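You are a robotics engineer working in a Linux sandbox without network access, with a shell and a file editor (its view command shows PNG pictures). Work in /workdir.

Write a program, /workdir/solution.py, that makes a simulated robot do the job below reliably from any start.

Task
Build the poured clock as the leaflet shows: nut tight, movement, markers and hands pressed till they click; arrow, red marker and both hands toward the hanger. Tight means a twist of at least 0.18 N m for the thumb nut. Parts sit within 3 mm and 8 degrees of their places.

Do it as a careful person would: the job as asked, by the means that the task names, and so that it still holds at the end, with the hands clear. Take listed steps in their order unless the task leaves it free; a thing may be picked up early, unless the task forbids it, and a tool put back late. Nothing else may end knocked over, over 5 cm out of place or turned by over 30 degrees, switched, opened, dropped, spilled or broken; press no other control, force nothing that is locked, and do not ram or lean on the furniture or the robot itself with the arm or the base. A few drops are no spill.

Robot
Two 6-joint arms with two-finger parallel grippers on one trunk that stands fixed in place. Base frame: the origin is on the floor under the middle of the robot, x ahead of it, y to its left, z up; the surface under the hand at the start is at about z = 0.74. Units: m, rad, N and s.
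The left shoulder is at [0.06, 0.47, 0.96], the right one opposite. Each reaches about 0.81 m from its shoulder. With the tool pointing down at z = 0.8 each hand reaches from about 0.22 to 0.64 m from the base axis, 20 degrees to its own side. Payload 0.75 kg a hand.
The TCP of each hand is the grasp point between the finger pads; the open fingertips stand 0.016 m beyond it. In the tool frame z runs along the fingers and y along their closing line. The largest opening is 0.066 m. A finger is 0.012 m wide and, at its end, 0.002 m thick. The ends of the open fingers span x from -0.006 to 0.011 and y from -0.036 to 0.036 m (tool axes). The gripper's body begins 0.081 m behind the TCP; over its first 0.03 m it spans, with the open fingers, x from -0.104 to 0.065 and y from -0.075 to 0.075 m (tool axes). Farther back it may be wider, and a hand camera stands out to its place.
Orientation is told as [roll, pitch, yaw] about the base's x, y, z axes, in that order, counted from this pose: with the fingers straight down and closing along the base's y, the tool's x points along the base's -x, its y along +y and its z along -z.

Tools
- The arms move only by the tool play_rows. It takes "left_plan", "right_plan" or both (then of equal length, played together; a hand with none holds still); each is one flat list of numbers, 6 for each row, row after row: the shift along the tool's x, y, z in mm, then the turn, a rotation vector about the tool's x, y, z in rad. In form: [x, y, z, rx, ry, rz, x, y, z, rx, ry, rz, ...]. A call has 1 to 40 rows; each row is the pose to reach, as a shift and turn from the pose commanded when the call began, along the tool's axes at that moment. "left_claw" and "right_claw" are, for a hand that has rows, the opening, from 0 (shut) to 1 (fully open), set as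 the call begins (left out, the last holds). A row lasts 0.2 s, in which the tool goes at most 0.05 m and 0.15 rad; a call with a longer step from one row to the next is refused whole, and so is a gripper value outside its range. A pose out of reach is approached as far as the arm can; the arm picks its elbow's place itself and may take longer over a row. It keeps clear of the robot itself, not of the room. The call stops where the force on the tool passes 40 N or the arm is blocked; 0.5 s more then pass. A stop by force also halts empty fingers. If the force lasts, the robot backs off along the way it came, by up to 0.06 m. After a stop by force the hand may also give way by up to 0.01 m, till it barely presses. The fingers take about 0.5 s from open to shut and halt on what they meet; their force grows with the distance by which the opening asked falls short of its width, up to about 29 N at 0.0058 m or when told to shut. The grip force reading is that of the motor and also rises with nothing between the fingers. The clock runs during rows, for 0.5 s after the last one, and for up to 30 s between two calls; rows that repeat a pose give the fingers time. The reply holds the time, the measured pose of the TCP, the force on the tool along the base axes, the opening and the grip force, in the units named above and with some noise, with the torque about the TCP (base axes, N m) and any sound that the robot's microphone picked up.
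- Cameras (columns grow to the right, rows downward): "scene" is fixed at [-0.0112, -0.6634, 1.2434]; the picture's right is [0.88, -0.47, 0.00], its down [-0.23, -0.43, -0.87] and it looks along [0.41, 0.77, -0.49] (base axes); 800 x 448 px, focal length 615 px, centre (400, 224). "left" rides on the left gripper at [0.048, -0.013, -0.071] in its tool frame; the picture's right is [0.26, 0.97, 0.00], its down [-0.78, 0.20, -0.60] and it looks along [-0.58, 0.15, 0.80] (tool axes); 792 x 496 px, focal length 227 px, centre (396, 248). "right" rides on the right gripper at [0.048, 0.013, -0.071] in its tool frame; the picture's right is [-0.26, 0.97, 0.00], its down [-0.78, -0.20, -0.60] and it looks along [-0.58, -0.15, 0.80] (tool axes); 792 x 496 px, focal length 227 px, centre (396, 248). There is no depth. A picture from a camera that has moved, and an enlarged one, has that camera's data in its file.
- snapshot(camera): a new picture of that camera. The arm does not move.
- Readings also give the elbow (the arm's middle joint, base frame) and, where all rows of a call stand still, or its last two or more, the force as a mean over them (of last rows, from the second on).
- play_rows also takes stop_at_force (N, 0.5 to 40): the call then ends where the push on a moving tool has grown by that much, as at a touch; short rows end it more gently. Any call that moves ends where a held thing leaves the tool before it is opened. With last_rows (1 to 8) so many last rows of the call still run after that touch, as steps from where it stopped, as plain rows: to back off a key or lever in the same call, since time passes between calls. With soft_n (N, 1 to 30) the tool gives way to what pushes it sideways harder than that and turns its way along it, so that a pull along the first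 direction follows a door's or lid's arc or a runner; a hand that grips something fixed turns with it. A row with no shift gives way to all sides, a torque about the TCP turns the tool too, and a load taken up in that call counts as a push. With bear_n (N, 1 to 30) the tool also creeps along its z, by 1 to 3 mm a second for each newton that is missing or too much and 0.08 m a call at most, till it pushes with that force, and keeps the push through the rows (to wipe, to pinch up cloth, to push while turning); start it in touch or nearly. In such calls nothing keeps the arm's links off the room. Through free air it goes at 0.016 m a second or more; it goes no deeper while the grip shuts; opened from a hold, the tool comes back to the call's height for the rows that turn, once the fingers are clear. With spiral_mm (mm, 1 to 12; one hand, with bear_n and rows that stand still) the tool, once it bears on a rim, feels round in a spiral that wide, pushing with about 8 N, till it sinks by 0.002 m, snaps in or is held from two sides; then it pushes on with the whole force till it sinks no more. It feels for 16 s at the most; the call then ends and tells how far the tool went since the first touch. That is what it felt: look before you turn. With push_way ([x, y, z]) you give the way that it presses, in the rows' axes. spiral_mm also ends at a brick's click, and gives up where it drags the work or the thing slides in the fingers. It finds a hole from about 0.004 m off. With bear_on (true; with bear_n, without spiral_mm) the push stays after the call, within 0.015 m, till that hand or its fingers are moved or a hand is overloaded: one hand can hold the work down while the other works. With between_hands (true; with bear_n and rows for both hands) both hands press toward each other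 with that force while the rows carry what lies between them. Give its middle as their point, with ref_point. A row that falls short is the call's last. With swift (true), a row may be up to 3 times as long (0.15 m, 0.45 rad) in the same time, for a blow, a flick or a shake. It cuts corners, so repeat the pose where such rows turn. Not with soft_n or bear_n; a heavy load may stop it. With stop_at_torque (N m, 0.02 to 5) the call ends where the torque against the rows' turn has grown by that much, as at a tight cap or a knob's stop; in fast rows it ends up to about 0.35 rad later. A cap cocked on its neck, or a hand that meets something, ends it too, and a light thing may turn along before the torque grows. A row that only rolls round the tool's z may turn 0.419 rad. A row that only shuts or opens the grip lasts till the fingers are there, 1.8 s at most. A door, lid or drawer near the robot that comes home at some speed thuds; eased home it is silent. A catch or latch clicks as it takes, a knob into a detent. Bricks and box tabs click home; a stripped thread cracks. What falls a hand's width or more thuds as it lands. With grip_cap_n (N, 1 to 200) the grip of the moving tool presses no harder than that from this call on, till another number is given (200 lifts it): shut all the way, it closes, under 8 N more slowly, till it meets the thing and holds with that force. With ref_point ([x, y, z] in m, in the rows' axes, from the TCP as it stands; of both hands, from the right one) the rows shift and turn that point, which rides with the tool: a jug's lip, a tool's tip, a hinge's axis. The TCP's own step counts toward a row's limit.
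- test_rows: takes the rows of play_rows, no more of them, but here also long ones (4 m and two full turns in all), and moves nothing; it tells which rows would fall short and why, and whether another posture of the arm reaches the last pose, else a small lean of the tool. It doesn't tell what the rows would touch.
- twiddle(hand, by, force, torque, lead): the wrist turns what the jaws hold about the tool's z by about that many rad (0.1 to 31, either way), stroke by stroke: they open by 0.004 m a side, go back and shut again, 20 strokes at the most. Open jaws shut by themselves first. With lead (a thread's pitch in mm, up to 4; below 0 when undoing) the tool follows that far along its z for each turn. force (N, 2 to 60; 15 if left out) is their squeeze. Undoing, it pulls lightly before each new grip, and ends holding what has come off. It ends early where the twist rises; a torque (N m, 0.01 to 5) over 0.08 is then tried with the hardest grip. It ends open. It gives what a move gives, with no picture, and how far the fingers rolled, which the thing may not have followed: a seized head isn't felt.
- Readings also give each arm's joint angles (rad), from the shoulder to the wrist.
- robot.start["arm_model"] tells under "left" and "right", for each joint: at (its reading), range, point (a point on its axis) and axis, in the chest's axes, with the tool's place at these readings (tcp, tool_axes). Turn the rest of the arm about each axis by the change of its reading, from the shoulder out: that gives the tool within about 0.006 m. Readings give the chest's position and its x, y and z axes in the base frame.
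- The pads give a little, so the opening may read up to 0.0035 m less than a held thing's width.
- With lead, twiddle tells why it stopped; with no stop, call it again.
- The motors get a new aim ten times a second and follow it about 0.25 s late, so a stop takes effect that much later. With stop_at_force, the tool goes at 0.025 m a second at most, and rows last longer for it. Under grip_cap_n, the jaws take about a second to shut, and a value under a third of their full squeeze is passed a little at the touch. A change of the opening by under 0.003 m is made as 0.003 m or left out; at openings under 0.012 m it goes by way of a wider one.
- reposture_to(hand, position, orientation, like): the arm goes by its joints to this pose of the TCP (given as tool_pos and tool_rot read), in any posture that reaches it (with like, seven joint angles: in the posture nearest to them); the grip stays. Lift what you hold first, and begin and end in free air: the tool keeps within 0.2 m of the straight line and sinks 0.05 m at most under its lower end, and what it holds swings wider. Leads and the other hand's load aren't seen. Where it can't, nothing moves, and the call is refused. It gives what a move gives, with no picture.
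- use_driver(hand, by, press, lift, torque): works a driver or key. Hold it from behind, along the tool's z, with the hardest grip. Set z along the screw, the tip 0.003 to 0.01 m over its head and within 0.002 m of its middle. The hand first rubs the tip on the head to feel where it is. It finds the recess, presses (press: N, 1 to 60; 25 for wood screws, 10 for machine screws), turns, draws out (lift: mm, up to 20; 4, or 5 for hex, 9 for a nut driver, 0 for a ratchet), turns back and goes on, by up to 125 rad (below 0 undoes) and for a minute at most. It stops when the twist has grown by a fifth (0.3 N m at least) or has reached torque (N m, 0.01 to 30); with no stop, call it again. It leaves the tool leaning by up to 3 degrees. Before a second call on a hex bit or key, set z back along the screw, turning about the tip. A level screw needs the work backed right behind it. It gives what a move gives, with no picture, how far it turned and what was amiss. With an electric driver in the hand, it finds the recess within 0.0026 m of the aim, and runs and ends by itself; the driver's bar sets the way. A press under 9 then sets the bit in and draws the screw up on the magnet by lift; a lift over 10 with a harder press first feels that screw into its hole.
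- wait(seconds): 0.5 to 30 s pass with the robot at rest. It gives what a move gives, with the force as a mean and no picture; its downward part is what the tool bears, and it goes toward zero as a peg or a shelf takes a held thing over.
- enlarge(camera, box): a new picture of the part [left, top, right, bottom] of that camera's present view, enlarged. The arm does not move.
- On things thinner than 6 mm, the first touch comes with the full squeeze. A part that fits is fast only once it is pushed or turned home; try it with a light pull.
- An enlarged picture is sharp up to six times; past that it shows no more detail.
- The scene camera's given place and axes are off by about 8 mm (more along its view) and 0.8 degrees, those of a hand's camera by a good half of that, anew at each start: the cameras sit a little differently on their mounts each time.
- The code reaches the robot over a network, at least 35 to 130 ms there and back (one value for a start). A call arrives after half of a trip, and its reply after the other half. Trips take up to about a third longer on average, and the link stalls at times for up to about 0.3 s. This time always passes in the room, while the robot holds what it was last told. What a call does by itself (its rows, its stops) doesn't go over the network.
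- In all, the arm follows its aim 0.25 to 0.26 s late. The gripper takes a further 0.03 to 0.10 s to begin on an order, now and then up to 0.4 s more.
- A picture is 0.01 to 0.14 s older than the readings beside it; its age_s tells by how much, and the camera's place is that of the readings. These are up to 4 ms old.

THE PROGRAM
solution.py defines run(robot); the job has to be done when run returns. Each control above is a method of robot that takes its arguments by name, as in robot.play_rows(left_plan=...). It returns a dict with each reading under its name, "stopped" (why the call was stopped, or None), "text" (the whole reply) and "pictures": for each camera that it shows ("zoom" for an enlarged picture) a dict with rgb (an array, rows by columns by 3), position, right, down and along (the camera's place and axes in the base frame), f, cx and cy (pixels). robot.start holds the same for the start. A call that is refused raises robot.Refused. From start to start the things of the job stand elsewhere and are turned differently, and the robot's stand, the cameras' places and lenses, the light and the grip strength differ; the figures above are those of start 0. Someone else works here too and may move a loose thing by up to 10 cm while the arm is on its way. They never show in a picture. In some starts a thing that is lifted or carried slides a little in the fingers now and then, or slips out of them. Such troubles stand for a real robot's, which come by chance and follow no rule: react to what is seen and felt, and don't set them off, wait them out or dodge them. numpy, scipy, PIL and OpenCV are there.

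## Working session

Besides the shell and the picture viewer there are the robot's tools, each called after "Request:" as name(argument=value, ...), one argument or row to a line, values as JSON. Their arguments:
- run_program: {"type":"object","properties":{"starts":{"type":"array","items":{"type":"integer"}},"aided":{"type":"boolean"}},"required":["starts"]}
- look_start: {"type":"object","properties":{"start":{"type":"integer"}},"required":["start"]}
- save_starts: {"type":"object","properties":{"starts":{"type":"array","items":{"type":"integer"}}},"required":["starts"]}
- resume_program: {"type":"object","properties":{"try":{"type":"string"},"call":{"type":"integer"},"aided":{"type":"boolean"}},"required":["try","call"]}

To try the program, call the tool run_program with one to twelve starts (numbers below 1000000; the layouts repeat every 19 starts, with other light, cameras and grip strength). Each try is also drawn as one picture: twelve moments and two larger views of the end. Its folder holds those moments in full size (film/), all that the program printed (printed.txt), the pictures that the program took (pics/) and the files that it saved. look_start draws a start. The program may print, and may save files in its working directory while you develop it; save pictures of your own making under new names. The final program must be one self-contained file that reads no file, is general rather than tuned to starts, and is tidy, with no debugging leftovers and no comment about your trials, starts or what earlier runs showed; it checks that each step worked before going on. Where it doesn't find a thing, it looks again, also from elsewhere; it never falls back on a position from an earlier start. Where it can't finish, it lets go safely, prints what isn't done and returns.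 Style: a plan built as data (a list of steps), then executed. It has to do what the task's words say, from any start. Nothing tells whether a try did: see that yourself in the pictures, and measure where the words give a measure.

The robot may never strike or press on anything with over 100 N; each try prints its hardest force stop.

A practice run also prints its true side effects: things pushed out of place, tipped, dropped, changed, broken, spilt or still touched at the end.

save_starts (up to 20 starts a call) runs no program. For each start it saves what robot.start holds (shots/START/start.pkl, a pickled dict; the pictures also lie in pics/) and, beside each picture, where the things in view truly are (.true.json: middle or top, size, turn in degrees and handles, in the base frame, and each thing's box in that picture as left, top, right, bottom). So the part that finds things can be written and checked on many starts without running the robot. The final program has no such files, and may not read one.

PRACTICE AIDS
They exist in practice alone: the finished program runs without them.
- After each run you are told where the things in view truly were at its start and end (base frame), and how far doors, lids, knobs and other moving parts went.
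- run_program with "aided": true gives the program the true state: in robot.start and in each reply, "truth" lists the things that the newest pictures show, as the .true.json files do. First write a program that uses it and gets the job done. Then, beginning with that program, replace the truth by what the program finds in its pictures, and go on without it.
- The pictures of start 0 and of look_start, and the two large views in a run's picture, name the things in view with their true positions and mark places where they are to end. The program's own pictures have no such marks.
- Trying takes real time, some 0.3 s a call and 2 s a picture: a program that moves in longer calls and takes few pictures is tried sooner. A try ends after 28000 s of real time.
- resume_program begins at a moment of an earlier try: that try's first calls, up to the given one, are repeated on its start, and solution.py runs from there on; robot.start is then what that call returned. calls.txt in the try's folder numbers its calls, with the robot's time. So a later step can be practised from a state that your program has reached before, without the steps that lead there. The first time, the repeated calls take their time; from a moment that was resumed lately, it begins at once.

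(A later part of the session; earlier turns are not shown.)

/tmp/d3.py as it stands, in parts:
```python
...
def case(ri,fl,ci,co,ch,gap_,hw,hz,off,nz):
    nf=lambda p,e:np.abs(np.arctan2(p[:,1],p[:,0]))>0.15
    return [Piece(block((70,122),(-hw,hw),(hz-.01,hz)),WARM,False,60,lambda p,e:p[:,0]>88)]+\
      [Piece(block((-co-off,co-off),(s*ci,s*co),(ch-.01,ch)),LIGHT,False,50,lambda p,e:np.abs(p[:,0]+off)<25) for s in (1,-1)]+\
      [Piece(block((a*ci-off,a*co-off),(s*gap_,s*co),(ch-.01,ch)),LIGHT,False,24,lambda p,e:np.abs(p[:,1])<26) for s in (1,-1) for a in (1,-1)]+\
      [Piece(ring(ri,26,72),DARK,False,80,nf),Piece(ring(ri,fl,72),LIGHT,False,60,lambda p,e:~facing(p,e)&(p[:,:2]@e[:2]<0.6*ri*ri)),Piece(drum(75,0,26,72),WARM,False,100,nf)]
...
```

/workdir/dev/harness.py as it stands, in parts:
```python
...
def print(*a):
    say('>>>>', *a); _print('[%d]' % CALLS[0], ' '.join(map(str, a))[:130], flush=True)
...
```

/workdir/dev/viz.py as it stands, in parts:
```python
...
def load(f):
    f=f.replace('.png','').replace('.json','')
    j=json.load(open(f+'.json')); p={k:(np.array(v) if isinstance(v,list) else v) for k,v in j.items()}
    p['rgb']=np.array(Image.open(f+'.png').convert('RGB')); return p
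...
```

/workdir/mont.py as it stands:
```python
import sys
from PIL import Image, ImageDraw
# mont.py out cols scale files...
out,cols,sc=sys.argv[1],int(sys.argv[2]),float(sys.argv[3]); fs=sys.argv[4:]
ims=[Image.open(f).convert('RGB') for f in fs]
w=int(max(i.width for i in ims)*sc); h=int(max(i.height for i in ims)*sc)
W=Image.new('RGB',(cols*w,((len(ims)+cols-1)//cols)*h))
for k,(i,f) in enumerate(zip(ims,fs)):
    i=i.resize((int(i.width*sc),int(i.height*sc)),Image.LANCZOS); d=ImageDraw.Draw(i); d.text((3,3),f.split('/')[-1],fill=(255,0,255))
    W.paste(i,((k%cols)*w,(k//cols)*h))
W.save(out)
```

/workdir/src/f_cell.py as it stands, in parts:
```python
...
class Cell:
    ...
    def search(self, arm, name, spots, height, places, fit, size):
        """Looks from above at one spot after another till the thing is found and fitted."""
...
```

```bash
cd /workdir/runs && awk '/STEP 9/,0' 031_start21/log.txt | cut -c1-200 | grep -v '!!' | head -24; echo; awk '/STEP 17/,/STEP 20/' 031_start27/log.txt | cut -c1-150 | grep -v '!!\|  dial ' | head -100
```

```text
[213 293s] ==== STEP 9 press on the red marker
[213 293s]    hold right pitch 32 first 50 last 60 cost 2.1
[218 304s] >>>> press on the red marker: the fingers meet something on their way down
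[221 307s]    recovered
[223 309s]     dial [329.8  66.3 772.1] h24.2 t0.0 | [ 0.1 -0.1  3. ] mm [-0.  -0.   0.6] deg n423
[225 312s]    survey [ 0.68   -0.1589  0.744 ] [('white ma', (334, -138, 745)), ('white ma', (383, -86, 745)), ('white ma', (334, -86, 745)), ('white ma', (335, -241, 745)), ('white ma', (384, -240, 7
[227 316s]    survey [ 0.3    -0.1889  0.744 ] [('white ma', (383, -86, 745)), ('minute h', (500, -228, 742)), ('white ma', (433, -137, 744)), ('white ma', (333, -87, 745)), ('white ma', (433, -189, 7
[227 316s]    hold right pitch 32 first 50 last 60 cost 2.1
[231 323s] >>>> press on the red marker: the fingers meet something on their way down
[234 326s]    recovered
[236 328s]     dial [329.6  66.1 772. ] h24.3 t0.0 | [-0.2 -0.2 -0.2] mm [-0.   0.   0.1] deg n421
[238 331s]    survey [ 0.42   -0.3189  0.744 ] [('white ma', (383, -86, 745)), ('minute h', (500, -228, 742)), ('white ma', (333, -87, 745)), ('brass ma', (432, -86, 745)), ('red mark', (333, -190, 74
[238 331s]    hold right pitch 32 first 50 last 60 cost 2.1
[242 337s] >>>> press on the red marker: the fingers meet something on their way down
[245 340s]    recovered
[248 343s]     dial [329.7  66.2 772. ] h24.2 t0.0 | [0.1 0.1 0.1] mm [ 0.   0.  -0.1] deg n427
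[250 347s]    survey [ 0.6    -0.3189  0.744 ] [('white ma', (383, -86, 745)), ('minute h', (500, -228, 742)), ('white ma', (333, -87, 745)), ('brass ma', (432, -86, 745)), ('brass ma', (383, -138, 74
[252 350s]    survey [0.52   0.0111 0.744 ] [('white ma', (383, -86, 745)), ('minute h', (500, -228, 742)), ('white ma', (333, -87, 745)), ('brass ma', (383, -138, 742)), ('white ma', (333, -141, 745)
[254 354s]    survey [ 0.36   -0.1389  0.744 ] [('white ma', (700, 66, 746)), ('white ma', (334, -86, 745)), ('minute h', (499, -227, 744)), ('white ma', (384, -86, 745)), ('white ma', (385, -240, 746
[254 354s]    hold right pitch 32 first 50 last 60 cost 2.1
[260 361s] >>>> press on the red marker: the fingers meet something on their way down
[263 364s]    recovered
[263 364s] >>>> Not done: press on the red marker; press on the brass marker at 9; press on the brass marker at 6; press on the brass marker at 3; press on the white marker at 10; press on the white m
[264 366s] >>>> end; sim 366 real 693 s

[375 462s] ==== STEP 17 press on the white marker at 1
[375 462s]    hold left pitch 20 first -50 last -40 cost 0.9
[379 468s]    located [337.9 -85.8 747. ] h-50.0 t0.0 moved [ 6.9 -1.1 -0.6] | true hour marker [0.334, -0.091] h177 t0 z[0.744, 0.755]
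[383 471s]    take [ 0.2 -0.2  1.7] mm [-0.1 -0.3  0.1] deg F[-0.7, 0.2, -0.9] w12.2
[385 474s] >>>> press on the white marker at 1: the white marker does not sit right in the fingers
[391 482s]    recovered
[394 489s]    hold left pitch 24 first -60 last -40 cost 1.4
[399 498s]    located [388.6 -87.4 747.1] h-60.0 t0.0 moved [8.2 0.6 0.3] | true hour marker [0.383, -0.093] h177 t0 z[0.744, 0.755]
[402 501s]    take [ 0.3 -0.9  2.4] mm [-0.  -0.2 -0.2] deg F[4.3, -6.4, -1.5] w11.8
[404 504s] >>>> press on the white marker at 1: the white marker does not sit right in the fingers
[410 511s]    recovered
[413 519s]    hold left pitch 28 first -60 last -40 cost 2.1
[418 528s]    located [ 336.9 -137.2  747. ] h-60.0 t0.0 moved [ 9.3 -1.   0.2] | true hour marker [0.331, -0.142] h177 t0 z[0.744, 0.755]
[422 531s]    take [-0.3 -1.3  1. ] mm [-0.1  0.1 -0.2] deg F[5.4, -9.0, 0.4] w11.8
[424 534s]     refit [-1.5 -0.1 -0.3] mm [ 0.1 -0.1 -0.8] deg q0.59 n29
[426 536s]       lined    [ 0.8 -1.1 10. ] tilt 0.7 h-0.0 F[1.2, -0.7, -4.8] w11.8
[427 537s]       lower 4  [-0.9  0.2  2.3] tilt 0.2 h0.0 F[-1.1, 0.4, 3.2] w11.8
[427 537s]     PECK white marker True
[428 539s]       push 20  [-1.1  0.4  0.8] tilt 0.5 h0.1 F[1.9, 0.1, -1.1] w11.8
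[429 541s]       push 28  [-1.   1.1 -1.1] tilt 1.0 h0.4 F[3.5, -0.6, -1.1] w11.8
[431 543s] ==== STEP 18 press on the white marker at 5
[431 543s]    hold left pitch 24 first -70 last -60 cost 1.3
[435 547s]    located [ 286.2 -135.4  747.3] h-70.0 t0.0 moved [ 7.9 -2.7 -0. ] | true hour marker [0.281, -0.14] h177 t0 z[0.744, 0.755]
[440 551s]    take [ 0.7 -1.9  2.7] mm [-0.6  0.3  0.1] deg F[-0.3, 1.3, -0.6] w11.4
[442 554s]     refit [-0.3  0.8 -0.6] mm [-1.3  1.  12.2] deg q1.00 n53
[445 557s]       lined    [ 1.5 -2.  11.6] tilt 1.5 h0.0 F[0.6, -1.1, -1.7] w11.4
[446 558s]       lower 4  [-0.5  1.3  2.8] tilt 2.0 h-0.0 F[-0.7, 2.9, 2.1] w11.4
[446 558s]     PECK white marker True
[447 560s]       push 20  [-1.2  1.4  1.6] tilt 2.2 h-0.0 F[2.0, -3.3, -1.7] w11.4
[448 562s]       push 28  [-3.   3.3 -0.2] tilt 2.8 h-0.0 F[-0.4, -1.9, -2.8] w11.8
[450 563s] ==== STEP 19 press on the white marker at 2
[453 569s]    survey [ 0.68   -0.0541  0.744 ] [('hour han', (447, -66, 747)), ('minute h', (443, -131, 741))]
[455 572s]    survey [ 0.3    -0.0841  0.744 ] [('white ma', (380, -87, 747)), ('hour han', (444, -67, 748)), ('minute h', (441, -131, 745)), ('white 
[455 572s]    hold left pitch 20 first -50 last -50 cost 0.9
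[460 581s]    located [339.9 -85.4 747.1] h-50.0 t0.0 moved [ 8.3 -0.4  0.6] | true hour marker [0.335, -0.091] h177 t0 z[0.744, 0.755]
[463 584s]    take [-0.9  0.6 -1.1] mm [-0.1 -0.1 -0.2] deg F[3.0, -5.9, -0.3] w12.2
[465 586s]     refit [-1.7 -0.  -1.5] mm [-0.  -1.6 -0.1] deg q0.47 n24
[467 588s]       lined    [ 0.2 -0.3  8.5] tilt 1.5 h0.0 F[-0.4, 0.2, -1.5] w12.2
[468 589s]       lower 4  [-0.8  1.1  1.9] tilt 1.0 h0.3 F[-2.2, 2.1, 3.0] w12.2
[468 589s]     PECK white marker True
[469 591s]       push 20  [-1.   0.5  0.7] tilt 0.9 h0.1 F[2.7, -1.2, -1.3] w12.2
[470 593s]       push 28  [-0.8  0.6  0.6] tilt 0.7 h-0.1 F[1.3, -0.4, -0.2] w12.2
[478 602s] >>>> press on the white marker at 2: the white marker does not click home
[480 604s]    recovered
[483 610s]    hold left pitch 24 first -60 last -50 cost 1.4
[488 619s]    located [389.7 -85.8 746.8] h-60.0 t0.0 moved [ 9.5  1.5 -0.5] | true hour marker [0.384, -0.092] h-180 t0 z[0.744, 0.755]
[491 622s]    take [-0.4  1.5 -1. ] mm [0.4 0.1 0. ] deg F[-3.2, 5.0, 0.0] w11.8
[493 624s]     refit [ 1.4 -0.  -0.9] mm [ 0.  -0.6 -0.3] deg q0.62 n30
[499 629s]       lined    [ 2.  -1.4 12.6] tilt 1.5 h0.0 F[-0.3, 0.9, 3.3] w11.8
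[500 630s]       lower 4  [ 3.3 -3.  11.4] tilt 1.8 h0.2 F[-3.9, 3.6, 16.9] w11.8
[501 631s]       lower -6 [ 3.8 -3.1 12.7] tilt 1.9 h0.4 F[4.2, -2.7, -0.7] w11.8
[501 631s]     PECK white marker False
[502 631s] >>>> press on the white marker at 2: the white marker does not sit right in the fingers
[508 639s]    recovered
[513 649s]    survey [ 0.42   -0.2141  0.744 ] [('hour han', (445, -69, 749)), ('minute h', (442, -131, 744)), ('white ma', (380, -87, 747))]
[513 649s]    hold left pitch 24 first -60 last -50 cost 1.4
[518 658s]    located [388.8 -85.3 746.9] h-60.0 t0.0 moved [ 8.2  2.3 -0.9] | true hour marker [0.384, -0.091] h-175 t0 z[0.744, 0.755]
[521 660s]    take [-0.8  1.8 -0.3] mm [ 0.3  0.1 -0.1] deg F[-2.3, 3.0, -0.4] w11.8
[523 663s] >>>> press on the white marker at 2: the white marker does not sit right in the fingers
[529 671s]    recovered
[534 682s]    survey [ 0.6    -0.2141  0.744 ] [('hour han', (445, -69, 749)), ('minute h', (442, -131, 744))]
[536 685s]    survey [0.52   0.1159 0.744 ] [('hour han', (445, -69, 749)), ('minute h', (442, -131, 744))]
[538 689s]    survey [ 0.36   -0.0341  0.744 ] [('minute h', (442, -131, 744)), ('hour han', (445, -66, 748)), ('white ma', (379, -85, 746))]
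[538 689s]    hold left pitch 24 first -60 last -50 cost 1.3
[543 698s]    located [387.9 -84.  747.1] h-60.0 t0.0 moved [8.2 1.  0.8] | true hour marker [0.383, -0.09] h-177 t0 z[0.744, 0.755]
[547 702s]    take [-0.1 -1.5  2.6] mm [-0.4  0.2  0. ] deg F[0.0, -0.6, -0.4] w11.8
[549 704s]     refit [-0.6 -0.1 -0.4] mm [ 0.2 -0.5 -1.7] deg q0.50 n26
[553 708s]       lined    [ 2.  -2.  12.1] tilt 1.5 h0.2 F[-1.7, 0.9, 1.9] w11.8
[554 709s]       lower 4  [ 3.7 -3.6 10.9] tilt 1.6 h0.3 F[-5.3, 5.4, 14.0] w11.8
[555 710s]       lower -6 [ 2.7 -3.8 12. ] tilt 1.5 h0.2 F[1.5, -2.5, -2.9] w11.8
[555 710s]     PECK white marker False
[556 710s]     refit [ 2.1 -0.2 -2.8] mm [ 0.  15.  -0.9] deg q0.61 n35
[573 725s]       lined    [-0.2 -5.6 13.8] tilt 0.8 h-0.7 F[2.0, -3.3, 2.3] w11.8
[574 726s]       lower 4  [ 1.8 -8.3 10.7] tilt 0.7 h-0.7 F[-2.3, 2.0, 11.0] w11.8
[575 727s]       lower -6 [ 2.1 -8.2 11.9] tilt 0.9 h-0.7 F[1.9, -1.4, -3.2] w11.8
[575 727s]     PECK white marker False
[576 727s]     refit [ 0.9  0.1 -2.1] mm [ 0.3 12.8  1.6] deg q0.70 n42
[584 734s]       lined    [ 1.6 -2.1 12.4] tilt 0.3 h0.1 F[-0.3, -2.6, 5.2] w11.8
[585 735s]       lower 4  [ 2.4 -3.6 10. ] tilt 0.3 h0.2 F[-2.2, -0.2, 16.0] w11.8
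[586 736s]       lower -6 [ 2.5 -3.3 10.3] tilt 0.4 h0.2 F[0.0, -2.7, -2.2] w11.8
[586 736s]     PECK white marker False
[587 738s]       push 20  [ 1.8 -2.4  8.2] tilt 1.3 h0.2 F[0.6, -1.5, 3.4] w11.8
[589 739s] ==== STEP 20 press on the white marker at 4
```

```bash
cd /workdir && python3 - <<'E'
import pickle,numpy as np
L=pickle.load(open('runs/031_start21/log.pkl','rb'))
for l in L:
    if 213<=l[0]<=220:
        r=l[3]
        if 'left_tool_pos' in r: print(l[0],l[1],'L' if 'left_plan' in l[2] else 'R',len(l[2].get('right_plan',[]))//6,r['right_tool_pos'],r['right_tool_rot'],r['right_force'],r['right_joint angles'],r['right_elbow'])
        else: print(l[0],'pic')
E
grep -n "click\|snap\|!!" runs/031_start27/log.txt | sed -n '10,40p' | cut -c1-100; ls runs/031_start27/ | grep 'ov_0\(38\|40\|42\|46\|52\|44\)'; ls runs/031_start21/film; cd runs; python3 ../mont.py ../pics/m.png 3 0.55 031_start27/ov_0385bad.jpg 031_start27/ov_0404bad.jpg 031_start27/ov_0424.jpg 031_start27/ov_0442.jpg 031_start27/ov_0465.jpg 031_start27/ov_0523bad.jpg
```

```text
213 play_rows L 0 [0.3491, -0.4189, 0.9762] [0.0, -0.065, 0.14] [0.3, 0.9, 0.1] [0.178, -0.215, 0.0, 2.091, -0.003, 1.201, 0.038] [0.0552, -0.471, 1.2661]
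214 play_rows L 0 [0.3491, -0.4189, 0.9762] [0.0, -0.065, 0.14] [0.8, -0.2, 0.3] [0.178, -0.215, 0.0, 2.091, -0.003, 1.201, 0.038] [0.0552, -0.471, 1.2661]
215 play_rows R 11 [0.3385, -0.2004, 0.8049] [-0.019, -0.524, 0.829] [2.0, -0.9, 1.0] [0.761, 0.257, 0.0, 2.346, 0.707, 0.023, -0.768] [0.157, -0.3779, 1.235]
216 pic
217 reposture_to R 0 [0.3369, -0.2002, 0.8041] [-0.016, -0.519, 0.831] [-0.5, -0.4, 0.5] [0.763, 0.257, 0.0, 2.346, 0.744, 0.028, -0.803] [0.157, -0.3779, 1.235]
218 play_rows R 1 [0.3376, -0.2003, 0.8045] [-0.018, -0.522, 0.833] [-1.0, -0.3, 0.7] [0.761, 0.257, 0.0, 2.346, 0.75, 0.026, -0.812] [0.157, -0.3779, 1.235]
219 reposture_to R 0 [0.3376, -0.2005, 0.8044] [-0.018, -0.52, 0.833] [0.2, 1.1, -0.9] [0.761, 0.257, 0.0, 2.346, 0.742, 0.026, -0.805] [0.157, -0.3779, 1.235]
220 play_rows R 1 [0.3376, -0.2005, 0.8044] [-0.019, -0.52, 0.834] [0.8, 1.0, -1.1] [0.761, 0.257, 0.0, 2.346, 0.742, 0.026, -0.805] [0.157, -0.3779, 1.235]
136:[284 367s]    !! play_rows snap None
146:[298 386s]    !! play_rows snap None
163:[319 407s]    !! play_rows snap None
188:[343 431s]    !! play_rows snap None
207:[373 460s]    !! play_rows snap None
231:[429 541s]    !! play_rows snap, pop None
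243:[448 562s]    !! play_rows snap None
258:[478 602s] >>>> press on the white marker at 2: the white marker does not click home
294:[557 711s]    !! ["left hand out of reach, approached as far as the arm can: row 2 (row 2: the a
295:[559 713s]    !! ["left hand out of reach, approached as far as the arm can: row 1 (row 1: the a
296:[561 715s]    !! ["left hand out of reach, approached as far as the arm can: row 1 (row 1: the a
304:[585 735s]    !! play_rows snap None
ov_0385bad.jpg
ov_0404bad.jpg
ov_0424.jpg
ov_0442.jpg
ov_0465.jpg
ov_0523bad.jpg
00_0s.png
01_21s.png
02_58s.png
03_74s.png
04_92s.png
05_117s.png
06_143s.png
07_179s.png
08_217s.png
09_256s.png
10_321s.png
11_366s.png
```

View /workdir/pics/m.png

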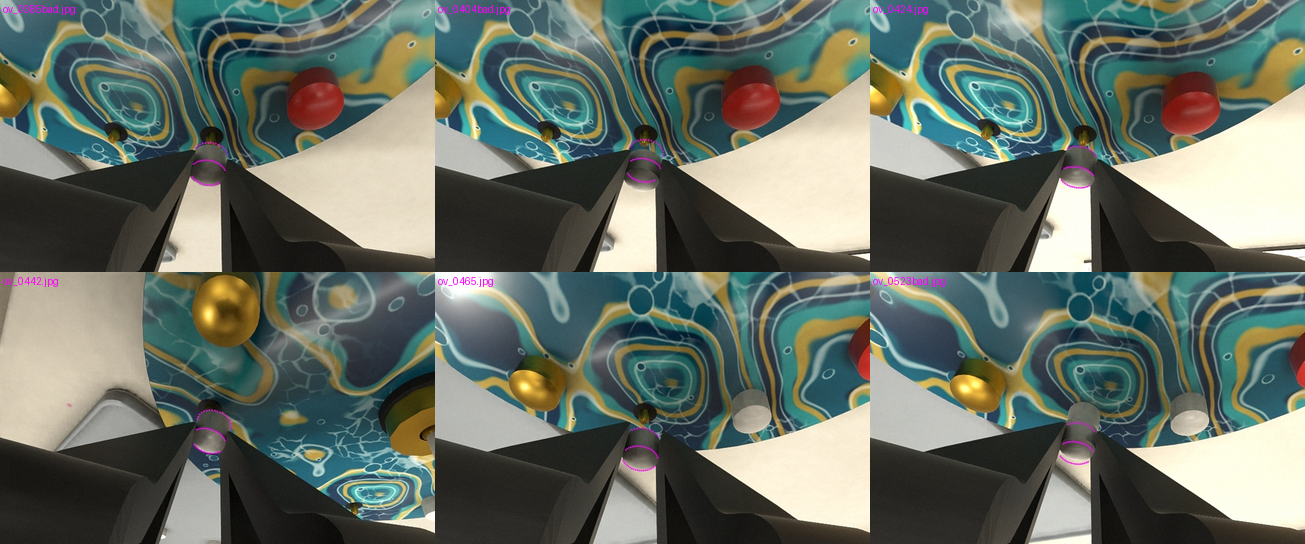

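```bash
cd /workdir && python3 - <<'E'
import re,glob,collections
for d in sorted(glob.glob('runs/031_*')):
    out=[];cur=None;snap=False
    for l in open(d+'/log.txt'):
        m=re.search(r'==== STEP (\d+)',l)
        if m: cur=[int(m[1]),'',0,'',[]]; out.append(cur); continue
        if cur is None: continue
        m=re.search(r'hold (\w)\w+ pitch (\d+)',l)
        if m: cur[1]=m[1]+m[2]
        if 'PECK' in l: cur[2]+=1
        if 'snap' in l: snap=True
        m=re.search(r'(push|lower) (\d+)',l)
        if m and snap: cur[3]+=m[1][0]+m[2]; snap=False
        m=re.search(r'refit .* q(\S+)',l)
        if m: cur[4].append(float(m[1]))
    print(d[-7:],' '.join('%d:%s/%d/%s/q%d'%(c[0],c[1],c[2],c[3],min(c[4])*10) for c in out if c[2]))
E
cd runs; python3 - <<'E'
import cv2,numpy as np
t=[]
for f in ['031_start27/ov_0385bad.jpg','031_start27/ov_0404bad.jpg','031_start27/ov_0465.jpg']:
    im=cv2.imread(f); t.append(cv2.resize(im[200:400,280:480],None,fx=2,fy=2,interpolation=cv2.INTER_CUBIC))
cv2.imwrite('../pics/m.png',np.hstack(t))
E
```

```text
start19 3:/1/p20/q7 9:r20/1//q7 10:r20/1/l4p20/q8 11:r0/1/p20/q9 12:r0/1/p20/q9 13:r24/1//q6 14:r12/2/l4p20/q9 15:r24/1/p28/q7 16:r0/1/p20/q8 17:r12/1/p20/q9 18:r0/1/p20/q9 19:r0/1/p20/q9 20:r0/1/p20/q8 21:r4/1/p20/q7 22:r4/1/p20/q8
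start21 3:/1/p28/q8
start23 3:/2/p28/q5
start24 3:/2/p20/q7 9:r28/1/p28/q8 10:r28/2/l4p28/q7 11:r4/1/p20/q9 12:r0/1/p20/q9 13:l16/1/p20/q8 14:r20/1/p28/q10 15:l28/1/p28/q7 16:r8/2/p20/q6 17:r20/1/p20/q9 18:r0/1/p20/q9 19:r12/2/p20/q9 20:r0/1/p20/q9 21:r16/1/p20/q7 22:r16/1/p20/q7
start26 3:/1/p28/q7
start27 3:/1/p28/q8 9:l12/1/p28/q6 10:l4/1/p20/q8 11:l8/1/p20/q9 12:r28/1//q7 13:l4/1/l4p20/q8 14:l0/2/p20/q9 15:l0/3/p20/q7 16:l12/2/p28/q6 17:l28/1/p28/q5 18:l24/1/p28/q10 19:l24/5/l4/q4
start31 3:/1/p28/q7 9:l28/1/p28/q8 10:l12/1/l4p20/q6 11:l20/1//q8 12:r20/1/l4p20/q8 13:l8/1/p20/q9 14:l4/1/p20/q5 15:l24/1/p28/q5 16:l16/1/p28/q7 17:l32/2/p28/q6 18:r0/2//q9 19:r24/1/l4/q9 20:r12/2/l4p20/q6 21:r28/1/p20/q9 22:r28/2/p28/q8
start32 3:/1/p20/q8 9:r12/2//q8 10:r8/1/l4p20/q9 11:r0/1/p20/q9 12:r0/1/p20/q9 13:r12/1/p20/q9 14:r0/1/l4p20/q9 15:r16/2/p20/q6 16:r0/6/p20/q7 17:r8/1/p20/q8 18:r0/4/p20/q9 19:r0/5/p20/q9 20:r0/1/p20/q8 21:r0/1/p20/q6 22:r0/1/p20/q4
```

View /workdir/pics/m.png

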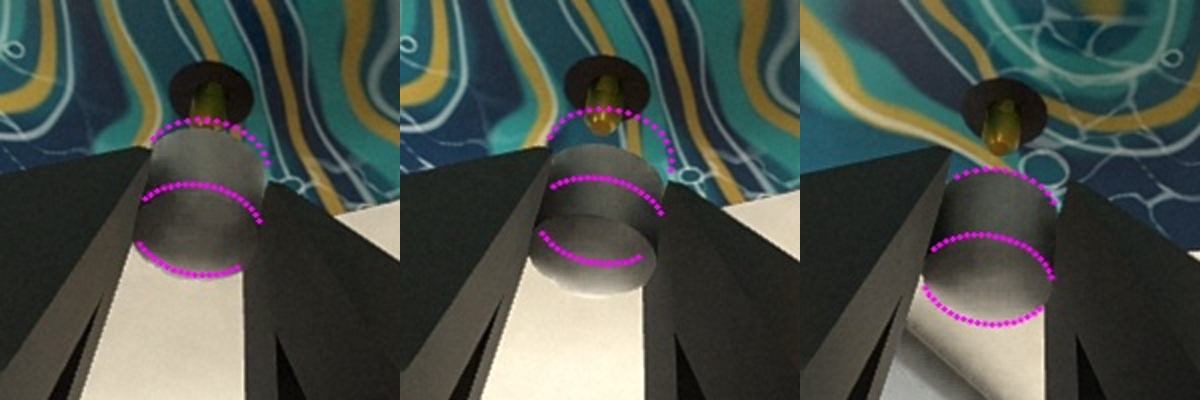

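```bash
cd /workdir && python3 - <<'E'
import pickle,numpy as np
L=pickle.load(open('runs/031_start27/log.pkl','rb'))
for l in L:
    if 466<=l[0]<=478 or 426<=l[0]<=430:
        r=l[3]
        if 'left_tool_pos' in r: 
            rows=np.reshape(l[2].get('left_plan',[]),(-1,6))
            print(l[0],len(rows),np.round(rows[np.abs(rows[:,2]).argmax()],2) if len(rows) else '',r['left_tool_pos'],r['left_force'],r['left_width'],r['left_gripper_force'],r['left_joint angles'][1:6:2],r.get('heard'))
        else: print(l[0],'pic')
for l in L:
    if l[0] in (465,480,481,482,483,484,485,486,493) and l[3].get('truth'):
        print(l[0],[(t['centre'],t['tilt'],t['foot_top_z']) for t in l[3]['truth'] if 'hour marker' in t['name'] and abs(t['centre'][0]-0.41)<0.02 and abs(t['centre'][1]-0.16)<0.03])
E
grep -h "pop\|thud\|crack" runs/031_*/log.txt | cut -c1-80 | head
```

```text
426 1 [-1.071e+01 -1.940e+00 -8.560e+00  1.000e-02 -3.000e-02 -1.000e-02] [0.406, 0.1661, 0.8055] [1.2, -0.7, -4.8] 0.0118 33.1 [0.405, 2.056, 0.164] None
427 2 [ 1.680e+01  2.400e+00  1.272e+01 -1.000e-02  5.000e-02 -0.000e+00] [0.4045, 0.1673, 0.7979] [-1.1, 0.4, 3.2] 0.0118 33.1 [0.422, 2.056, 0.159] None
428 6 [ 3.509e+01  4.490e+00  1.094e+01 -1.000e-02  1.100e-01 -0.000e+00] [0.4043, 0.1673, 0.7964] [1.9, 0.1, -1.1] 0.0118 32.8 [0.428, 2.051, 0.168] None
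429 6 [ 5.553e+01  7.460e+00  1.850e+01 -3.000e-02  1.700e-01 -0.000e+00] [0.4044, 0.1677, 0.7945] [3.5, -0.6, -1.1] 0.0118 32.9 [0.433, 2.046, 0.176] snap, pop
430 1 [0. 0. 0. 0. 0. 0.] [0.4043, 0.1659, 0.7954] [1.5, -2.8, -2.7] 0.0258 0.1 [0.433, 2.046, 0.171] None
466 1 [-1.89 -2.27  4.44  0.01 -0.01  0.01] [0.3885, 0.1286, 0.8021] [-2.5, 3.5, 2.2] 0.0122 33.3 [0.471, 1.885, 0.419] None
467 1 [-3.72 -0.63 -5.04  0.   -0.01  0.  ] [0.3875, 0.1282, 0.802] [-0.4, 0.2, -1.5] 0.0122 32.3 [0.471, 1.883, 0.422] None
468 2 [ 9.47  1.11 10.26 -0.    0.03 -0.  ] [0.3867, 0.1295, 0.7954] [-2.2, 2.1, 3.0] 0.0122 33.2 [0.487, 1.883, 0.417] None
469 6 [30.6   2.5  15.83 -0.    0.1   0.  ] [0.3865, 0.1289, 0.7942] [2.7, -1.2, -1.3] 0.0122 33.5 [0.492, 1.878, 0.422] None
470 6 [ 4.858e+01  3.170e+00  2.648e+01 -0.000e+00  1.500e-01  1.000e-02] [0.3868, 0.1289, 0.7941] [1.3, -0.4, -0.2] 0.0122 33.0 [0.494, 1.874, 0.429] None
471 1 [0. 0. 0. 0. 0. 0.] [0.3871, 0.1289, 0.7942] [2.1, -0.9, -0.6] 0.0258 0.0 [0.494, 1.874, 0.429] None
472 1 [-1.492e+01 -1.740e+00 -2.254e+01 -0.000e+00 -2.000e-02  0.000e+00] [0.3891, 0.1278, 0.8131] [0.0, 1.0, -4.3] 0.0258 0.0 [0.454, 1.866, 0.468] None
473 1 [0. 0. 0. 0. 0. 0.] [0.3897, 0.1276, 0.8138] [1.2, -0.3, -4.1] 0.0061 0.0 [0.452, 1.862, 0.475] None
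474 1 [ 8.320e+00  6.200e-01  1.769e+01  1.000e-02  1.000e-02 -0.000e+00] [0.3906, 0.1236, 0.807] [-2.0, 1.8, 2.1] 0.0061 0.0 [0.473, 1.862, 0.44] None
475 2 [ 5.55  0.49  5.76 -0.    0.02 -0.  ] [0.3911, 0.1234, 0.8053] [-3.9, 5.0, 7.2] 0.0061 0.2 [0.478, 1.859, 0.44] None
476 6 [ 2.934e+01  2.470e+00  1.390e+01 -0.000e+00  9.000e-02  1.000e-02] [0.3911, 0.1236, 0.8054] [0.2, 0.8, 1.7] 0.0061 0.3 [0.478, 1.857, 0.443] None
477 6 [ 5.421e+01  4.340e+00  2.837e+01 -1.000e-02  1.700e-01  1.000e-02] [0.3898, 0.1257, 0.804] [-0.7, 1.9, 3.7] 0.0068 1.6 [0.48, 1.855, 0.459] None
478 2 [-1.652e+01 -2.500e+00 -3.458e+01  0.000e+00 -1.000e-02  1.000e-02] [0.3896, 0.1241, 0.8358] [0.9, 0.2, -4.9] 0.0061 0.0 [0.412, 1.838, 0.539] None
465 [([0.407, 0.16, 0.779], 0, [0.773, 0.785])]
480 [([0.407, 0.16, 0.779], 0, [0.773, 0.785])]
481 [([0.407, 0.16, 0.779], 0, [0.773, 0.785])]
482 [([0.407, 0.16, 0.779], 0, [0.773, 0.785])]
483 [([0.407, 0.16, 0.779], 0, [0.773, 0.785])]
484 [([0.407, 0.16, 0.779], 0, [0.773, 0.785])]
485 [([0.407, 0.16, 0.779], 0, [0.773, 0.785])]
486 [([0.407, 0.16, 0.779], 0, [0.773, 0.785])]
493 [([0.407, 0.16, 0.778], 1, [0.772, 0.784])]
[335 428s]    !! play_rows pop None
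[232 331s]    !! play_rows snap, pop None
[276 358s]    !! play_rows pop None
[429 541s]    !! play_rows snap, pop None
[219 322s]    !! play_rows snap, pop None
[431 573s]    !! play_rows pop None
[296 398s]    !! play_rows pop None
```

```bash
cd /workdir && grep -h '!!' runs/031_*/log.txt | sed 's/.*!! //' | cut -c1-50 | sort | uniq -c; for f in runs/031_*/log.txt; do grep -B3 -A4 "pop" $f | grep -v 'dial\|refit' | cut -c1-120; done | head -70
```

```text
      3 ["left hand out of reach, approached as far as the
     11 ["right hand out of reach, approached as far as th
      1 play_rows None stopped in row 11 (left hand): the 
      4 play_rows None stopped in row 21 (left hand): the 
      1 play_rows None stopped in row 22 (left hand): the 
      1 play_rows None stopped in row 23 (left hand): the 
      1 play_rows None stopped in row 3 (left hand): the h
      5 play_rows None stopped in row 3 (left hand): the t
      1 play_rows None stopped in row 4 (left hand): the t
      2 play_rows None stopped in row 5 (left hand): the h
      1 play_rows None stopped in row 6 (left hand): the h
      1 play_rows None stopped in row 8 (right hand): the 
      4 play_rows pop None
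     74 play_rows snap None
      3 play_rows snap, pop None
      2 play_rows snap, snap None
[333 425s]       lower 4  [-0.1  0.2  3.6] tilt 1.9 h-0.0 F[-4.8, -9.4, 4.0] w11.7
[334 426s]       push 8   [-0.5 -0.6  0.1] tilt 2.3 h-0.1 F[-3.6, -6.1, 7.0] w11.7
[334 426s]     PECK white marker True
[335 428s]    !! play_rows pop None
[335 428s]       push 20  [-0.4 -0.4  0.5] tilt 2.5 h-0.0 F[-2.6, -4.2, -0.4] w11.7
[336 430s]       push 28  [ 0.5  0.  -0.9] tilt 2.7 h0.1 F[2.0, 3.1, -1.0] w11.7
[337 431s]    !! play_rows snap, snap None
[343 437s] ==== STEP 14 press on the white marker at 8
[230 327s]       push 8   [-0.8 -1.9  0.8] tilt 1.0 h0.4 F[3.0, 6.8, 7.5] w15.7
[230 327s]     PECK red marker True
[231 329s]       push 20  [-0.4 -1.7  1.1] tilt 1.0 h0.3 F[3.7, 6.7, -1.4] w15.7
[232 331s]    !! play_rows snap, pop None
[232 331s]       push 28  [-1.1 -2.6 -1.1] tilt 0.7 h0.3 F[3.9, 5.8, -0.4] w15.7
[233 332s]    !! play_rows snap None
[234 333s] ==== STEP 10 press on the brass marker at 9
[234 333s]    hold right pitch 28 first 60 last 70 cost 1.9
[274 356s]       lined    [0.3 1.4 9.7] tilt 1.5 h0.1 F[-3.8, -8.8, 1.4] w16.0
[275 356s]       lower 4  [ 0.5 -0.1  3.2] tilt 1.3 h-0.1 F[-2.9, -6.6, 2.9] w16.0
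[275 356s]     PECK brass marker True
[276 358s]    !! play_rows pop None
[276 358s]       push 20  [ 1.  -0.9  2.4] tilt 1.1 h-0.6 F[-1.0, 0.6, -1.4] w16.0
[277 360s]       push 28  [ 0.4 -2.1  1.2] tilt 0.7 h-1.2 F[0.5, 0.7, -2.1] w16.0
[278 361s]    !! play_rows snap None
[284 367s]    !! play_rows snap None
--
[427 537s]       lower 4  [-0.9  0.2  2.3] tilt 0.2 h0.0 F[-1.1, 0.4, 3.2] w11.8
[427 537s]     PECK white marker True
[428 539s]       push 20  [-1.1  0.4  0.8] tilt 0.5 h0.1 F[1.9, 0.1, -1.1] w11.8
[429 541s]    !! play_rows snap, pop None
[429 541s]       push 28  [-1.   1.1 -1.1] tilt 1.0 h0.4 F[3.5, -0.6, -1.1] w11.8
[431 543s] ==== STEP 18 press on the white marker at 5
[431 543s]    hold left pitch 24 first -70 last -60 cost 1.3
[435 547s]    located [ 286.2 -135.4  747.3] h-70.0 t0.0 moved [ 7.9 -2.7 -0. ] | true hour marker [0.281, -0.14] h177 t
[217 318s]       lower 4  [-0.1  0.3  3.1] tilt 1.7 h-0.2 F[-1.2, 2.4, 3.3] w15.8
[217 318s]     PECK red marker True
[218 320s]       push 20  [-0.5  1.5  0.7] tilt 2.2 h0.1 F[-0.9, -0.2, 0.9] w15.8
[219 322s]    !! play_rows snap, pop None
[219 322s]       push 28  [-1.6  2.2 -0.7] tilt 2.6 h0.2 F[1.5, -1.5, -2.4] w15.8
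[220 323s]    !! play_rows snap None
[221 324s] ==== STEP 10 press on the brass marker at 9
[221 324s]    hold left pitch 12 first -50 last 30 cost 1.4
--
[429 570s]       push 8   [-1.7 -2.5  1.9] tilt 0.6 h-0.1 F[1.2, 2.6, 7.3] w12.1
[429 570s]     PECK white marker True
[430 572s]       push 20  [-1.3 -2.2  2. ] tilt 0.8 h-0.2 F[1.0, 0.8, -0.2] w12.1
[431 573s]    !! play_rows pop None
[431 573s]       push 28  [-1.6 -2.6  1.2] tilt 1.1 h-0.4 F[2.5, 3.6, -0.8] w12.1
[432 574s]    !! play_rows snap None
[442 584s] ==== STEP 20 press on the white marker at 4
[442 584s]    hold right pitch 12 first 30 last 10 cost 1.3
[294 395s]     PECK white marker True
[295 397s]    !! play_rows snap None
[295 397s]       push 20  [-1.7 -1.6  0.7] tilt 1.6 h0.1 F[0.1, 0.4, -3.5] w11.8
[296 398s]    !! play_rows pop None
[297 399s]    !! play_rows snap None
[297 399s] ==== STEP 14 press on the white marker at 8
[297 399s]    hold right pitch 0 first 80 last 80 cost 0.0
[299 402s]    located [ 282.1 -201.   744.8] h80.0 t0.0 moved [-0.8 -0.9 -2.5] | true hour marker [0.281, -0.199] h-177 
```

```bash
cd /workdir && python3 - <<'E'
import pickle,numpy as np
for s in (19,24,27,31,32):
    L=pickle.load(open(f'runs/031_start{s}/log.pkl','rb'))
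    last=None;out=[];tight=False
    for l in L:
        r=l[3]
        if r.get('heard') and ('pop' in r['heard'] or 'snap, snap' in r['heard']): out.append(f"<{l[0]} {r['heard']}>")
        elif r.get('heard'): out.append(f"s{l[0]}")
        T={t['name']:t for t in r.get('truth',[]) or []}
        if 'clock movement' in T and 'poured dial' in T and l[0]>100:
            m,d=T['clock movement'],T['poured dial']
            k=(round(m['foot_top_z'][0]*1000),round(m['foot_top_z'][1]*1000),round(d['foot_top_z'][0]*1000),round(d['foot_top_z'][1]*1000))
            if k!=last and abs(d['centre'][1]-m['centre'][1])<0.01: out.append(f"[{l[0]} m{k[0]}-{k[1]} d{k[2]}-{k[3]}]"); last=k
    print(s,' '.join(out))
E
grep -h "stopped in row 2[123]\|stopped in row [34] (left hand): the t" runs/031_*/log.txt | cut -c1-200 | head -3
```

```text
19 s92 [125 m748-802 d809-827] [127 m748-802 d799-817] [128 m748-802 d768-787] [130 m748-802 d760-784] [132 m748-802 d761-778] [201 m748-802 d761-779] [202 m748-802 d761-778] s271 s289 s304 s319 <335 pop> <337 snap, snap> s360 s382 s398 s411 s429 s445 s470 s486 s507
24 s59 [101 m748-802 d761-778] <232 snap, pop> s233 s251 s266 s278 s293 [293 m748-802 d761-779] [294 m748-802 d761-778] s315 s336 s361 [361 m749-803 d760-781] [362 m748-802 d761-778] s379 s395 s415 s430 [430 m748-802 d761-779] [431 m748-802 d761-778] s446 s461
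27 s69 [101 m748-802 d761-778] [190 m748-802 d761-779] [191 m748-802 d761-778] s228 s244 s260 <276 pop> s278 s284 s298 s319 s343 s373 <429 snap, pop> [429 m749-803 d762-779] [447 m749-803 d761-781] s448 [448 m749-804 d760-782] [449 m749-803 d762-779] [469 m749-804 d760-782] [471 m749-803 d761-780] [472 m749-803 d762-779] [474 m749-803 d761-780] [475 m749-804 d760-782] [477 m749-804 d759-783] [478 m749-803 d762-779] [492 m749-804 d760-782] [494 m749-804 d759-783] [496 m749-805 d759-784] [497 m749-804 d760-783] [499 m749-804 d760-782] [500 m749-805 d759-784] [501 m749-804 d760-782] [503 m749-803 d762-779] [522 m749-804 d760-782] [524 m749-803 d762-779] [548 m749-804 d760-782] [550 m749-804 d759-783] [552 m749-804 d760-782] [554 m749-805 d759-784] [555 m749-804 d760-782] [559 m749-803 d761-781] [560 m749-803 d760-781] [561 m749-803 d762-779] [562 m749-803 d761-780] [563 m749-804 d760-782] s585 [587 m749-803 d762-780] [588 m749-803 d762-779]
31 s58 [101 m748-802 d761-778] <219 snap, pop> s220 s236 [236 m748-802 d761-779] [237 m748-802 d761-778] s264 s281 s298 s312 s331 s354 [354 m748-802 d761-779] [355 m748-802 d761-778] s380 s414 <431 pop> s432 s460 <474 snap, snap> [474 m748-802 d761-779] [475 m748-802 d761-778] s498
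32 s53 [101 m748-802 d761-778] s216 s242 s260 s274 s295 <296 pop> s297 s314 s348 s395 s409 s441 s483 s497 s514 s529 [529 m748-802 d761-779] [530 m748-802 d761-778]
[228 313s]    !! play_rows None stopped in row 22 (left hand): the torque grew by the amount asked; the commanded pose is now the measured one
[235 321s]    !! play_rows None stopped in row 3 (left hand): the torque grew by the amount asked; the commanded pose is now the measured one
[196 277s]    !! play_rows None stopped in row 21 (left hand): the torque grew by the amount asked; the commanded pose is now the measured one
```

```bash
cd /workdir
python3 - <<'E'
import pickle,numpy as np,glob
np.set_printoptions(precision=1,suppress=True,linewidth=200)
for d in sorted(glob.glob('runs/031_*')):
    L=[l for l in pickle.load(open(d+'/log.pkl','rb')) if 'left_tool_pos' in l[3]]
    out=[]
    for i,l in enumerate(L):
        if 'grip_cap_n' in l[2]:
            s='left' if 'left_plan' in l[2] else 'right'
            z=[L[k][3][s+'_tool_pos'][2]*1e3 for k in (i-2,i-1,i)]
            out.append('%s%+.1f/%+.1f'%(s[0],z[1]-z[0],z[2]-z[1]))
    print(d[-2:],' '.join(out))
E
grep -h " take " runs/031_start{27,31}/log.txt | cut -c1-75 | awk '{printf "%s; ", $0}' | sed 's/ \+/ /g; s/mm \[[^]]*\] deg//g' | cut -c1-2500
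```

```text
19 l-0.1/+0.1 l-1.2/+0.2 l+0.0/+0.1 l+0.0/-0.1 r+0.1/+0.2 r+0.0/+0.3 l-24.9/-0.1 l+8.0/+0.7 l-4.7/-0.7 l+9.6/+0.2 l+0.1/+0.0 l-3.2/-0.3 l+1.4/+0.2 l+0.3/+0.1 r-0.3/+0.6 r+0.6/+0.1 r-0.3/+0.3 r+0.0/-0.1 r-0.2/+0.2 r+0.6/+0.1 r+0.1/+0.4 r+0.0/+0.1 r-0.2/+0.1 r-0.3/+0.0 r-0.1/+0.0 r-0.1/-0.1 r+0.0/+0.1 r-0.1/+0.1
21 l-0.1/+0.6 l-0.2/+0.1 l+0.0/+0.0 r+0.3/+0.2 r+0.1/+0.1 l-26.7/-0.5 l-1.2/-0.4 l+0.0/-0.8 l+6.8/+0.9 l+3.8/+0.5 l+5.7/+0.2 l-3.5/-1.2 l-1.8/-1.6
23 l-0.2/+0.3 l+0.1/+0.2 l+0.1/+0.1 l+0.0/+0.1 l+0.1/-0.1
24 l-0.6/+0.1 l-0.2/-0.1 l-0.7/+0.1 r-1.7/+0.2 r+0.0/+0.1 r-0.9/+1.6 l-1.1/-0.1 l+4.5/+0.2 l+0.3/+0.0 l-2.5/-0.5 l-2.1/-0.7 l-1.8/-0.3 l+0.2/+0.1 l+0.2/+0.2 r+0.0/+0.2 r-0.5/+0.2 r+0.3/+0.1 r+0.3/+0.1 l-0.6/+0.1 r-0.1/+0.3 l+1.1/+0.0 r-0.1/+0.1 r+0.0/+0.0 r+0.3/+0.1 r-0.2/+0.2 r-0.2/+0.2 r-1.0/+0.0 r-0.1/+0.2
26 l+0.1/+0.0 l+0.0/-0.2 l-1.0/+0.1
27 l-0.6/+0.0 l+0.1/-0.2 l-0.2/+0.0 l+0.1/-0.2 l-0.4/+0.2 r-0.3/+0.2 l-22.5/-0.1 l-2.4/-0.5 l+0.1/+0.1 l+3.7/+0.1 l+5.3/+0.3 l+3.1/+1.0 l+4.1/+0.3 l+2.4/+0.4 l+0.3/-0.2 l+1.1/-0.2 l+0.9/+0.1 r+0.3/-0.2 l-0.5/+0.2 l-0.4/+0.2 l-0.1/+0.2 l+0.2/+0.2 l+1.3/+0.8 l+0.1/+2.3 l-0.5/+0.7 l+1.2/+0.6 l-1.4/+0.9 l+0.1/-0.7 l+0.1/-0.7 l+1.9/-0.4
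31 l+0.2/+0.1 l-0.6/+0.8 l-0.2/+0.0 l+1.1/+0.3 r+0.1/+0.1 l-22.3/-0.3 l-0.7/+0.0 l+5.6/+0.5 l+1.5/+1.0 l+5.4/+0.5 l+1.8/+0.2 l+2.9/+0.1 l+1.4/+0.5 l+0.3/+0.1 l-0.4/-0.2 l+0.3/-1.6 r-0.2/+0.0 l-0.2/+0.2 l+0.2/+0.1 l+2.0/+0.0 l-0.3/+0.1 l-0.2/+0.4 r-0.9/+0.3 r-0.2/-0.1 r-0.1/+0.0 r+0.0/-0.1 r+1.2/+0.0
32 l-0.3/+0.2 l-0.2/+0.1 l-0.1/+0.0 r+0.0/+0.6 r-1.1/+0.1 l-24.8/-0.1 l+5.8/+0.2 l-3.4/-2.0 l+7.0/+0.5 l+1.9/+0.5 l+6.4/+0.4 l+3.1/+0.3 l+1.0/+0.1 r-0.4/+0.1 r+1.1/+0.0 r+0.0/+0.1 r+0.0/-0.2 r-0.3/+0.2 r+0.0/+0.1 r-0.1/+0.1 r+0.0/+0.3 r-0.2/+0.2 r+0.0/+0.2 r+0.0/+0.0 r-0.4/+0.0 r+0.6/+0.1 r-0.3/+0.6
[28 38s] take [-0.8 1.1 -0.6]  F[2.9, -1.6, 0.3]; [43 52s] take [-0.8 -0.5 -0.9]  F[0.6, -1.6, 0.0]; [61 71s] take [-0.3 1. 0. ]  F[-0.8, 0.6, -0.5] w; [80 94s] take [-0.1 0.3 0.3]  F[2.7, 1.4, 0.2] ; [116 148s] take [-0.1 1.6 0.2]  F[-2.2, 2.6, 0.1] ; [133 169s] take [-0.1 -0.5 0.2]  F[-4.1, -1.3, 0; [220 293s] take [0.4 0.8 0.4]  F[0.8, -1.7, -1.0]; [236 311s] take [ 1.8 -0.6 2. ]  F[2.3, -1.7, -0; [254 332s] take [-0.3 0.9 0.6]  F[-3.8, 8.0, 0.1] ; [271 352s] take [-0.8 -1. -0.5]  F[1.1, -1.4, -0; [292 379s] take [0.1 0.2 0.8]  F[-3.2, 2.4, 0.2] ; [308 396s] take [-0.6 1.1 -0.9]  F[-1.3, 2.0, -0; [328 417s] take [-0.5 -0.3 -0.6]  F[-0.1, -1.9, 0; [353 440s] take [ 0.1 1.5 -0.7]  F[-2.7, 3.4, 0.4] ; [383 471s] take [ 0.2 -0.2 1.7]  F[-0.7, 0.2, -0; [402 501s] take [ 0.3 -0.9 2.4]  F[4.3, -6.4, -1; [422 531s] take [-0.3 -1.3 1. ]  F[5.4, -9.0, 0.; [440 551s] take [ 0.7 -1.9 2.7]  F[-0.3, 1.3, -0; [463 584s] take [-0.9 0.6 -1.1]  F[3.0, -5.9, -0; [491 622s] take [-0.4 1.5 -1. ]  F[-3.2, 5.0, 0.0] ; [521 660s] take [-0.8 1.8 -0.3]  F[-2.3, 3.0, -0; [547 702s] take [-0.1 -1.5 2.6]  F[0.0, -0.6, -0; [557 711s] !! ["left hand out of reach, approached as far as the arm can; [559 713s]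 !! ["left hand out of reach, approached as far as the arm can; [561 715s] !! ["left hand out of reach, approached as far as the arm can; [32 44s] take [0.1 0.3 0.5]  F[-1.1, 0.2, 0.5] w7; [51 70s] take [ 0.9 -0.1 -0.3]  F[-3.1, 0.9, -0.1; [69 93s] take [-0.1 -0.6 0.9]  F[-1.7, 0.0, -0.1; [107 152s] take [ 0.2 1.5 -2.7]  F[-3.9, 4.9, 0.; [126 175s] take [ 2.6 -0.4 3.1]  F[1.5, -0.5, 4.7] ; [213 313s] take [-0.6 -0.3 -0.2]  F[2.0, -6.1, 0.; [228 332s] take [-1.1 0.9 -0.2]  F[-2.7, 2.8, 0.; [249 358s] take [ 0.4 -0.1 -0.7]  F[3.4, -8.2, 0.; [272 386s] take [ 0.1 -0.2 0.2]  F[2.1, 3.1, -0.; [291 411s] take [-0.2 0.6 -0.6]  F[-1.0, 1.1, 0.; [306 430s] take [-1.4 -0.8 0.6]  F[-1.9, 3.8, 0.; [322 448s] take [ 0.4 -0.9 1.9]  F[-3.7, 4.2, -0; [344 473s] take [ 0.5 1.4 -1. ]  F[-1.5, 5.7, -0; [363 494s] take [1.5 0.3 0.8]  F[3.4, -5.6, -0.7]; [391 526s] take [-2.3 -2.1 -1.1]  F[-2.5, -2.1, -; [423 563s] take [ 0.3 -0.5 -1.1]  F[0.5, -0.9, 0.; [447 590s] take [ 0.4 -0.1 0.5]  F[-0.6, -0.1, 0; [469 613s] take [ 0.1 -1.1 0.3]  F[0.3, -1.2, -0; [483 630s] take [1.8 0.2 1.8]  F[1.9, 1.4, 0.6] w; 
```

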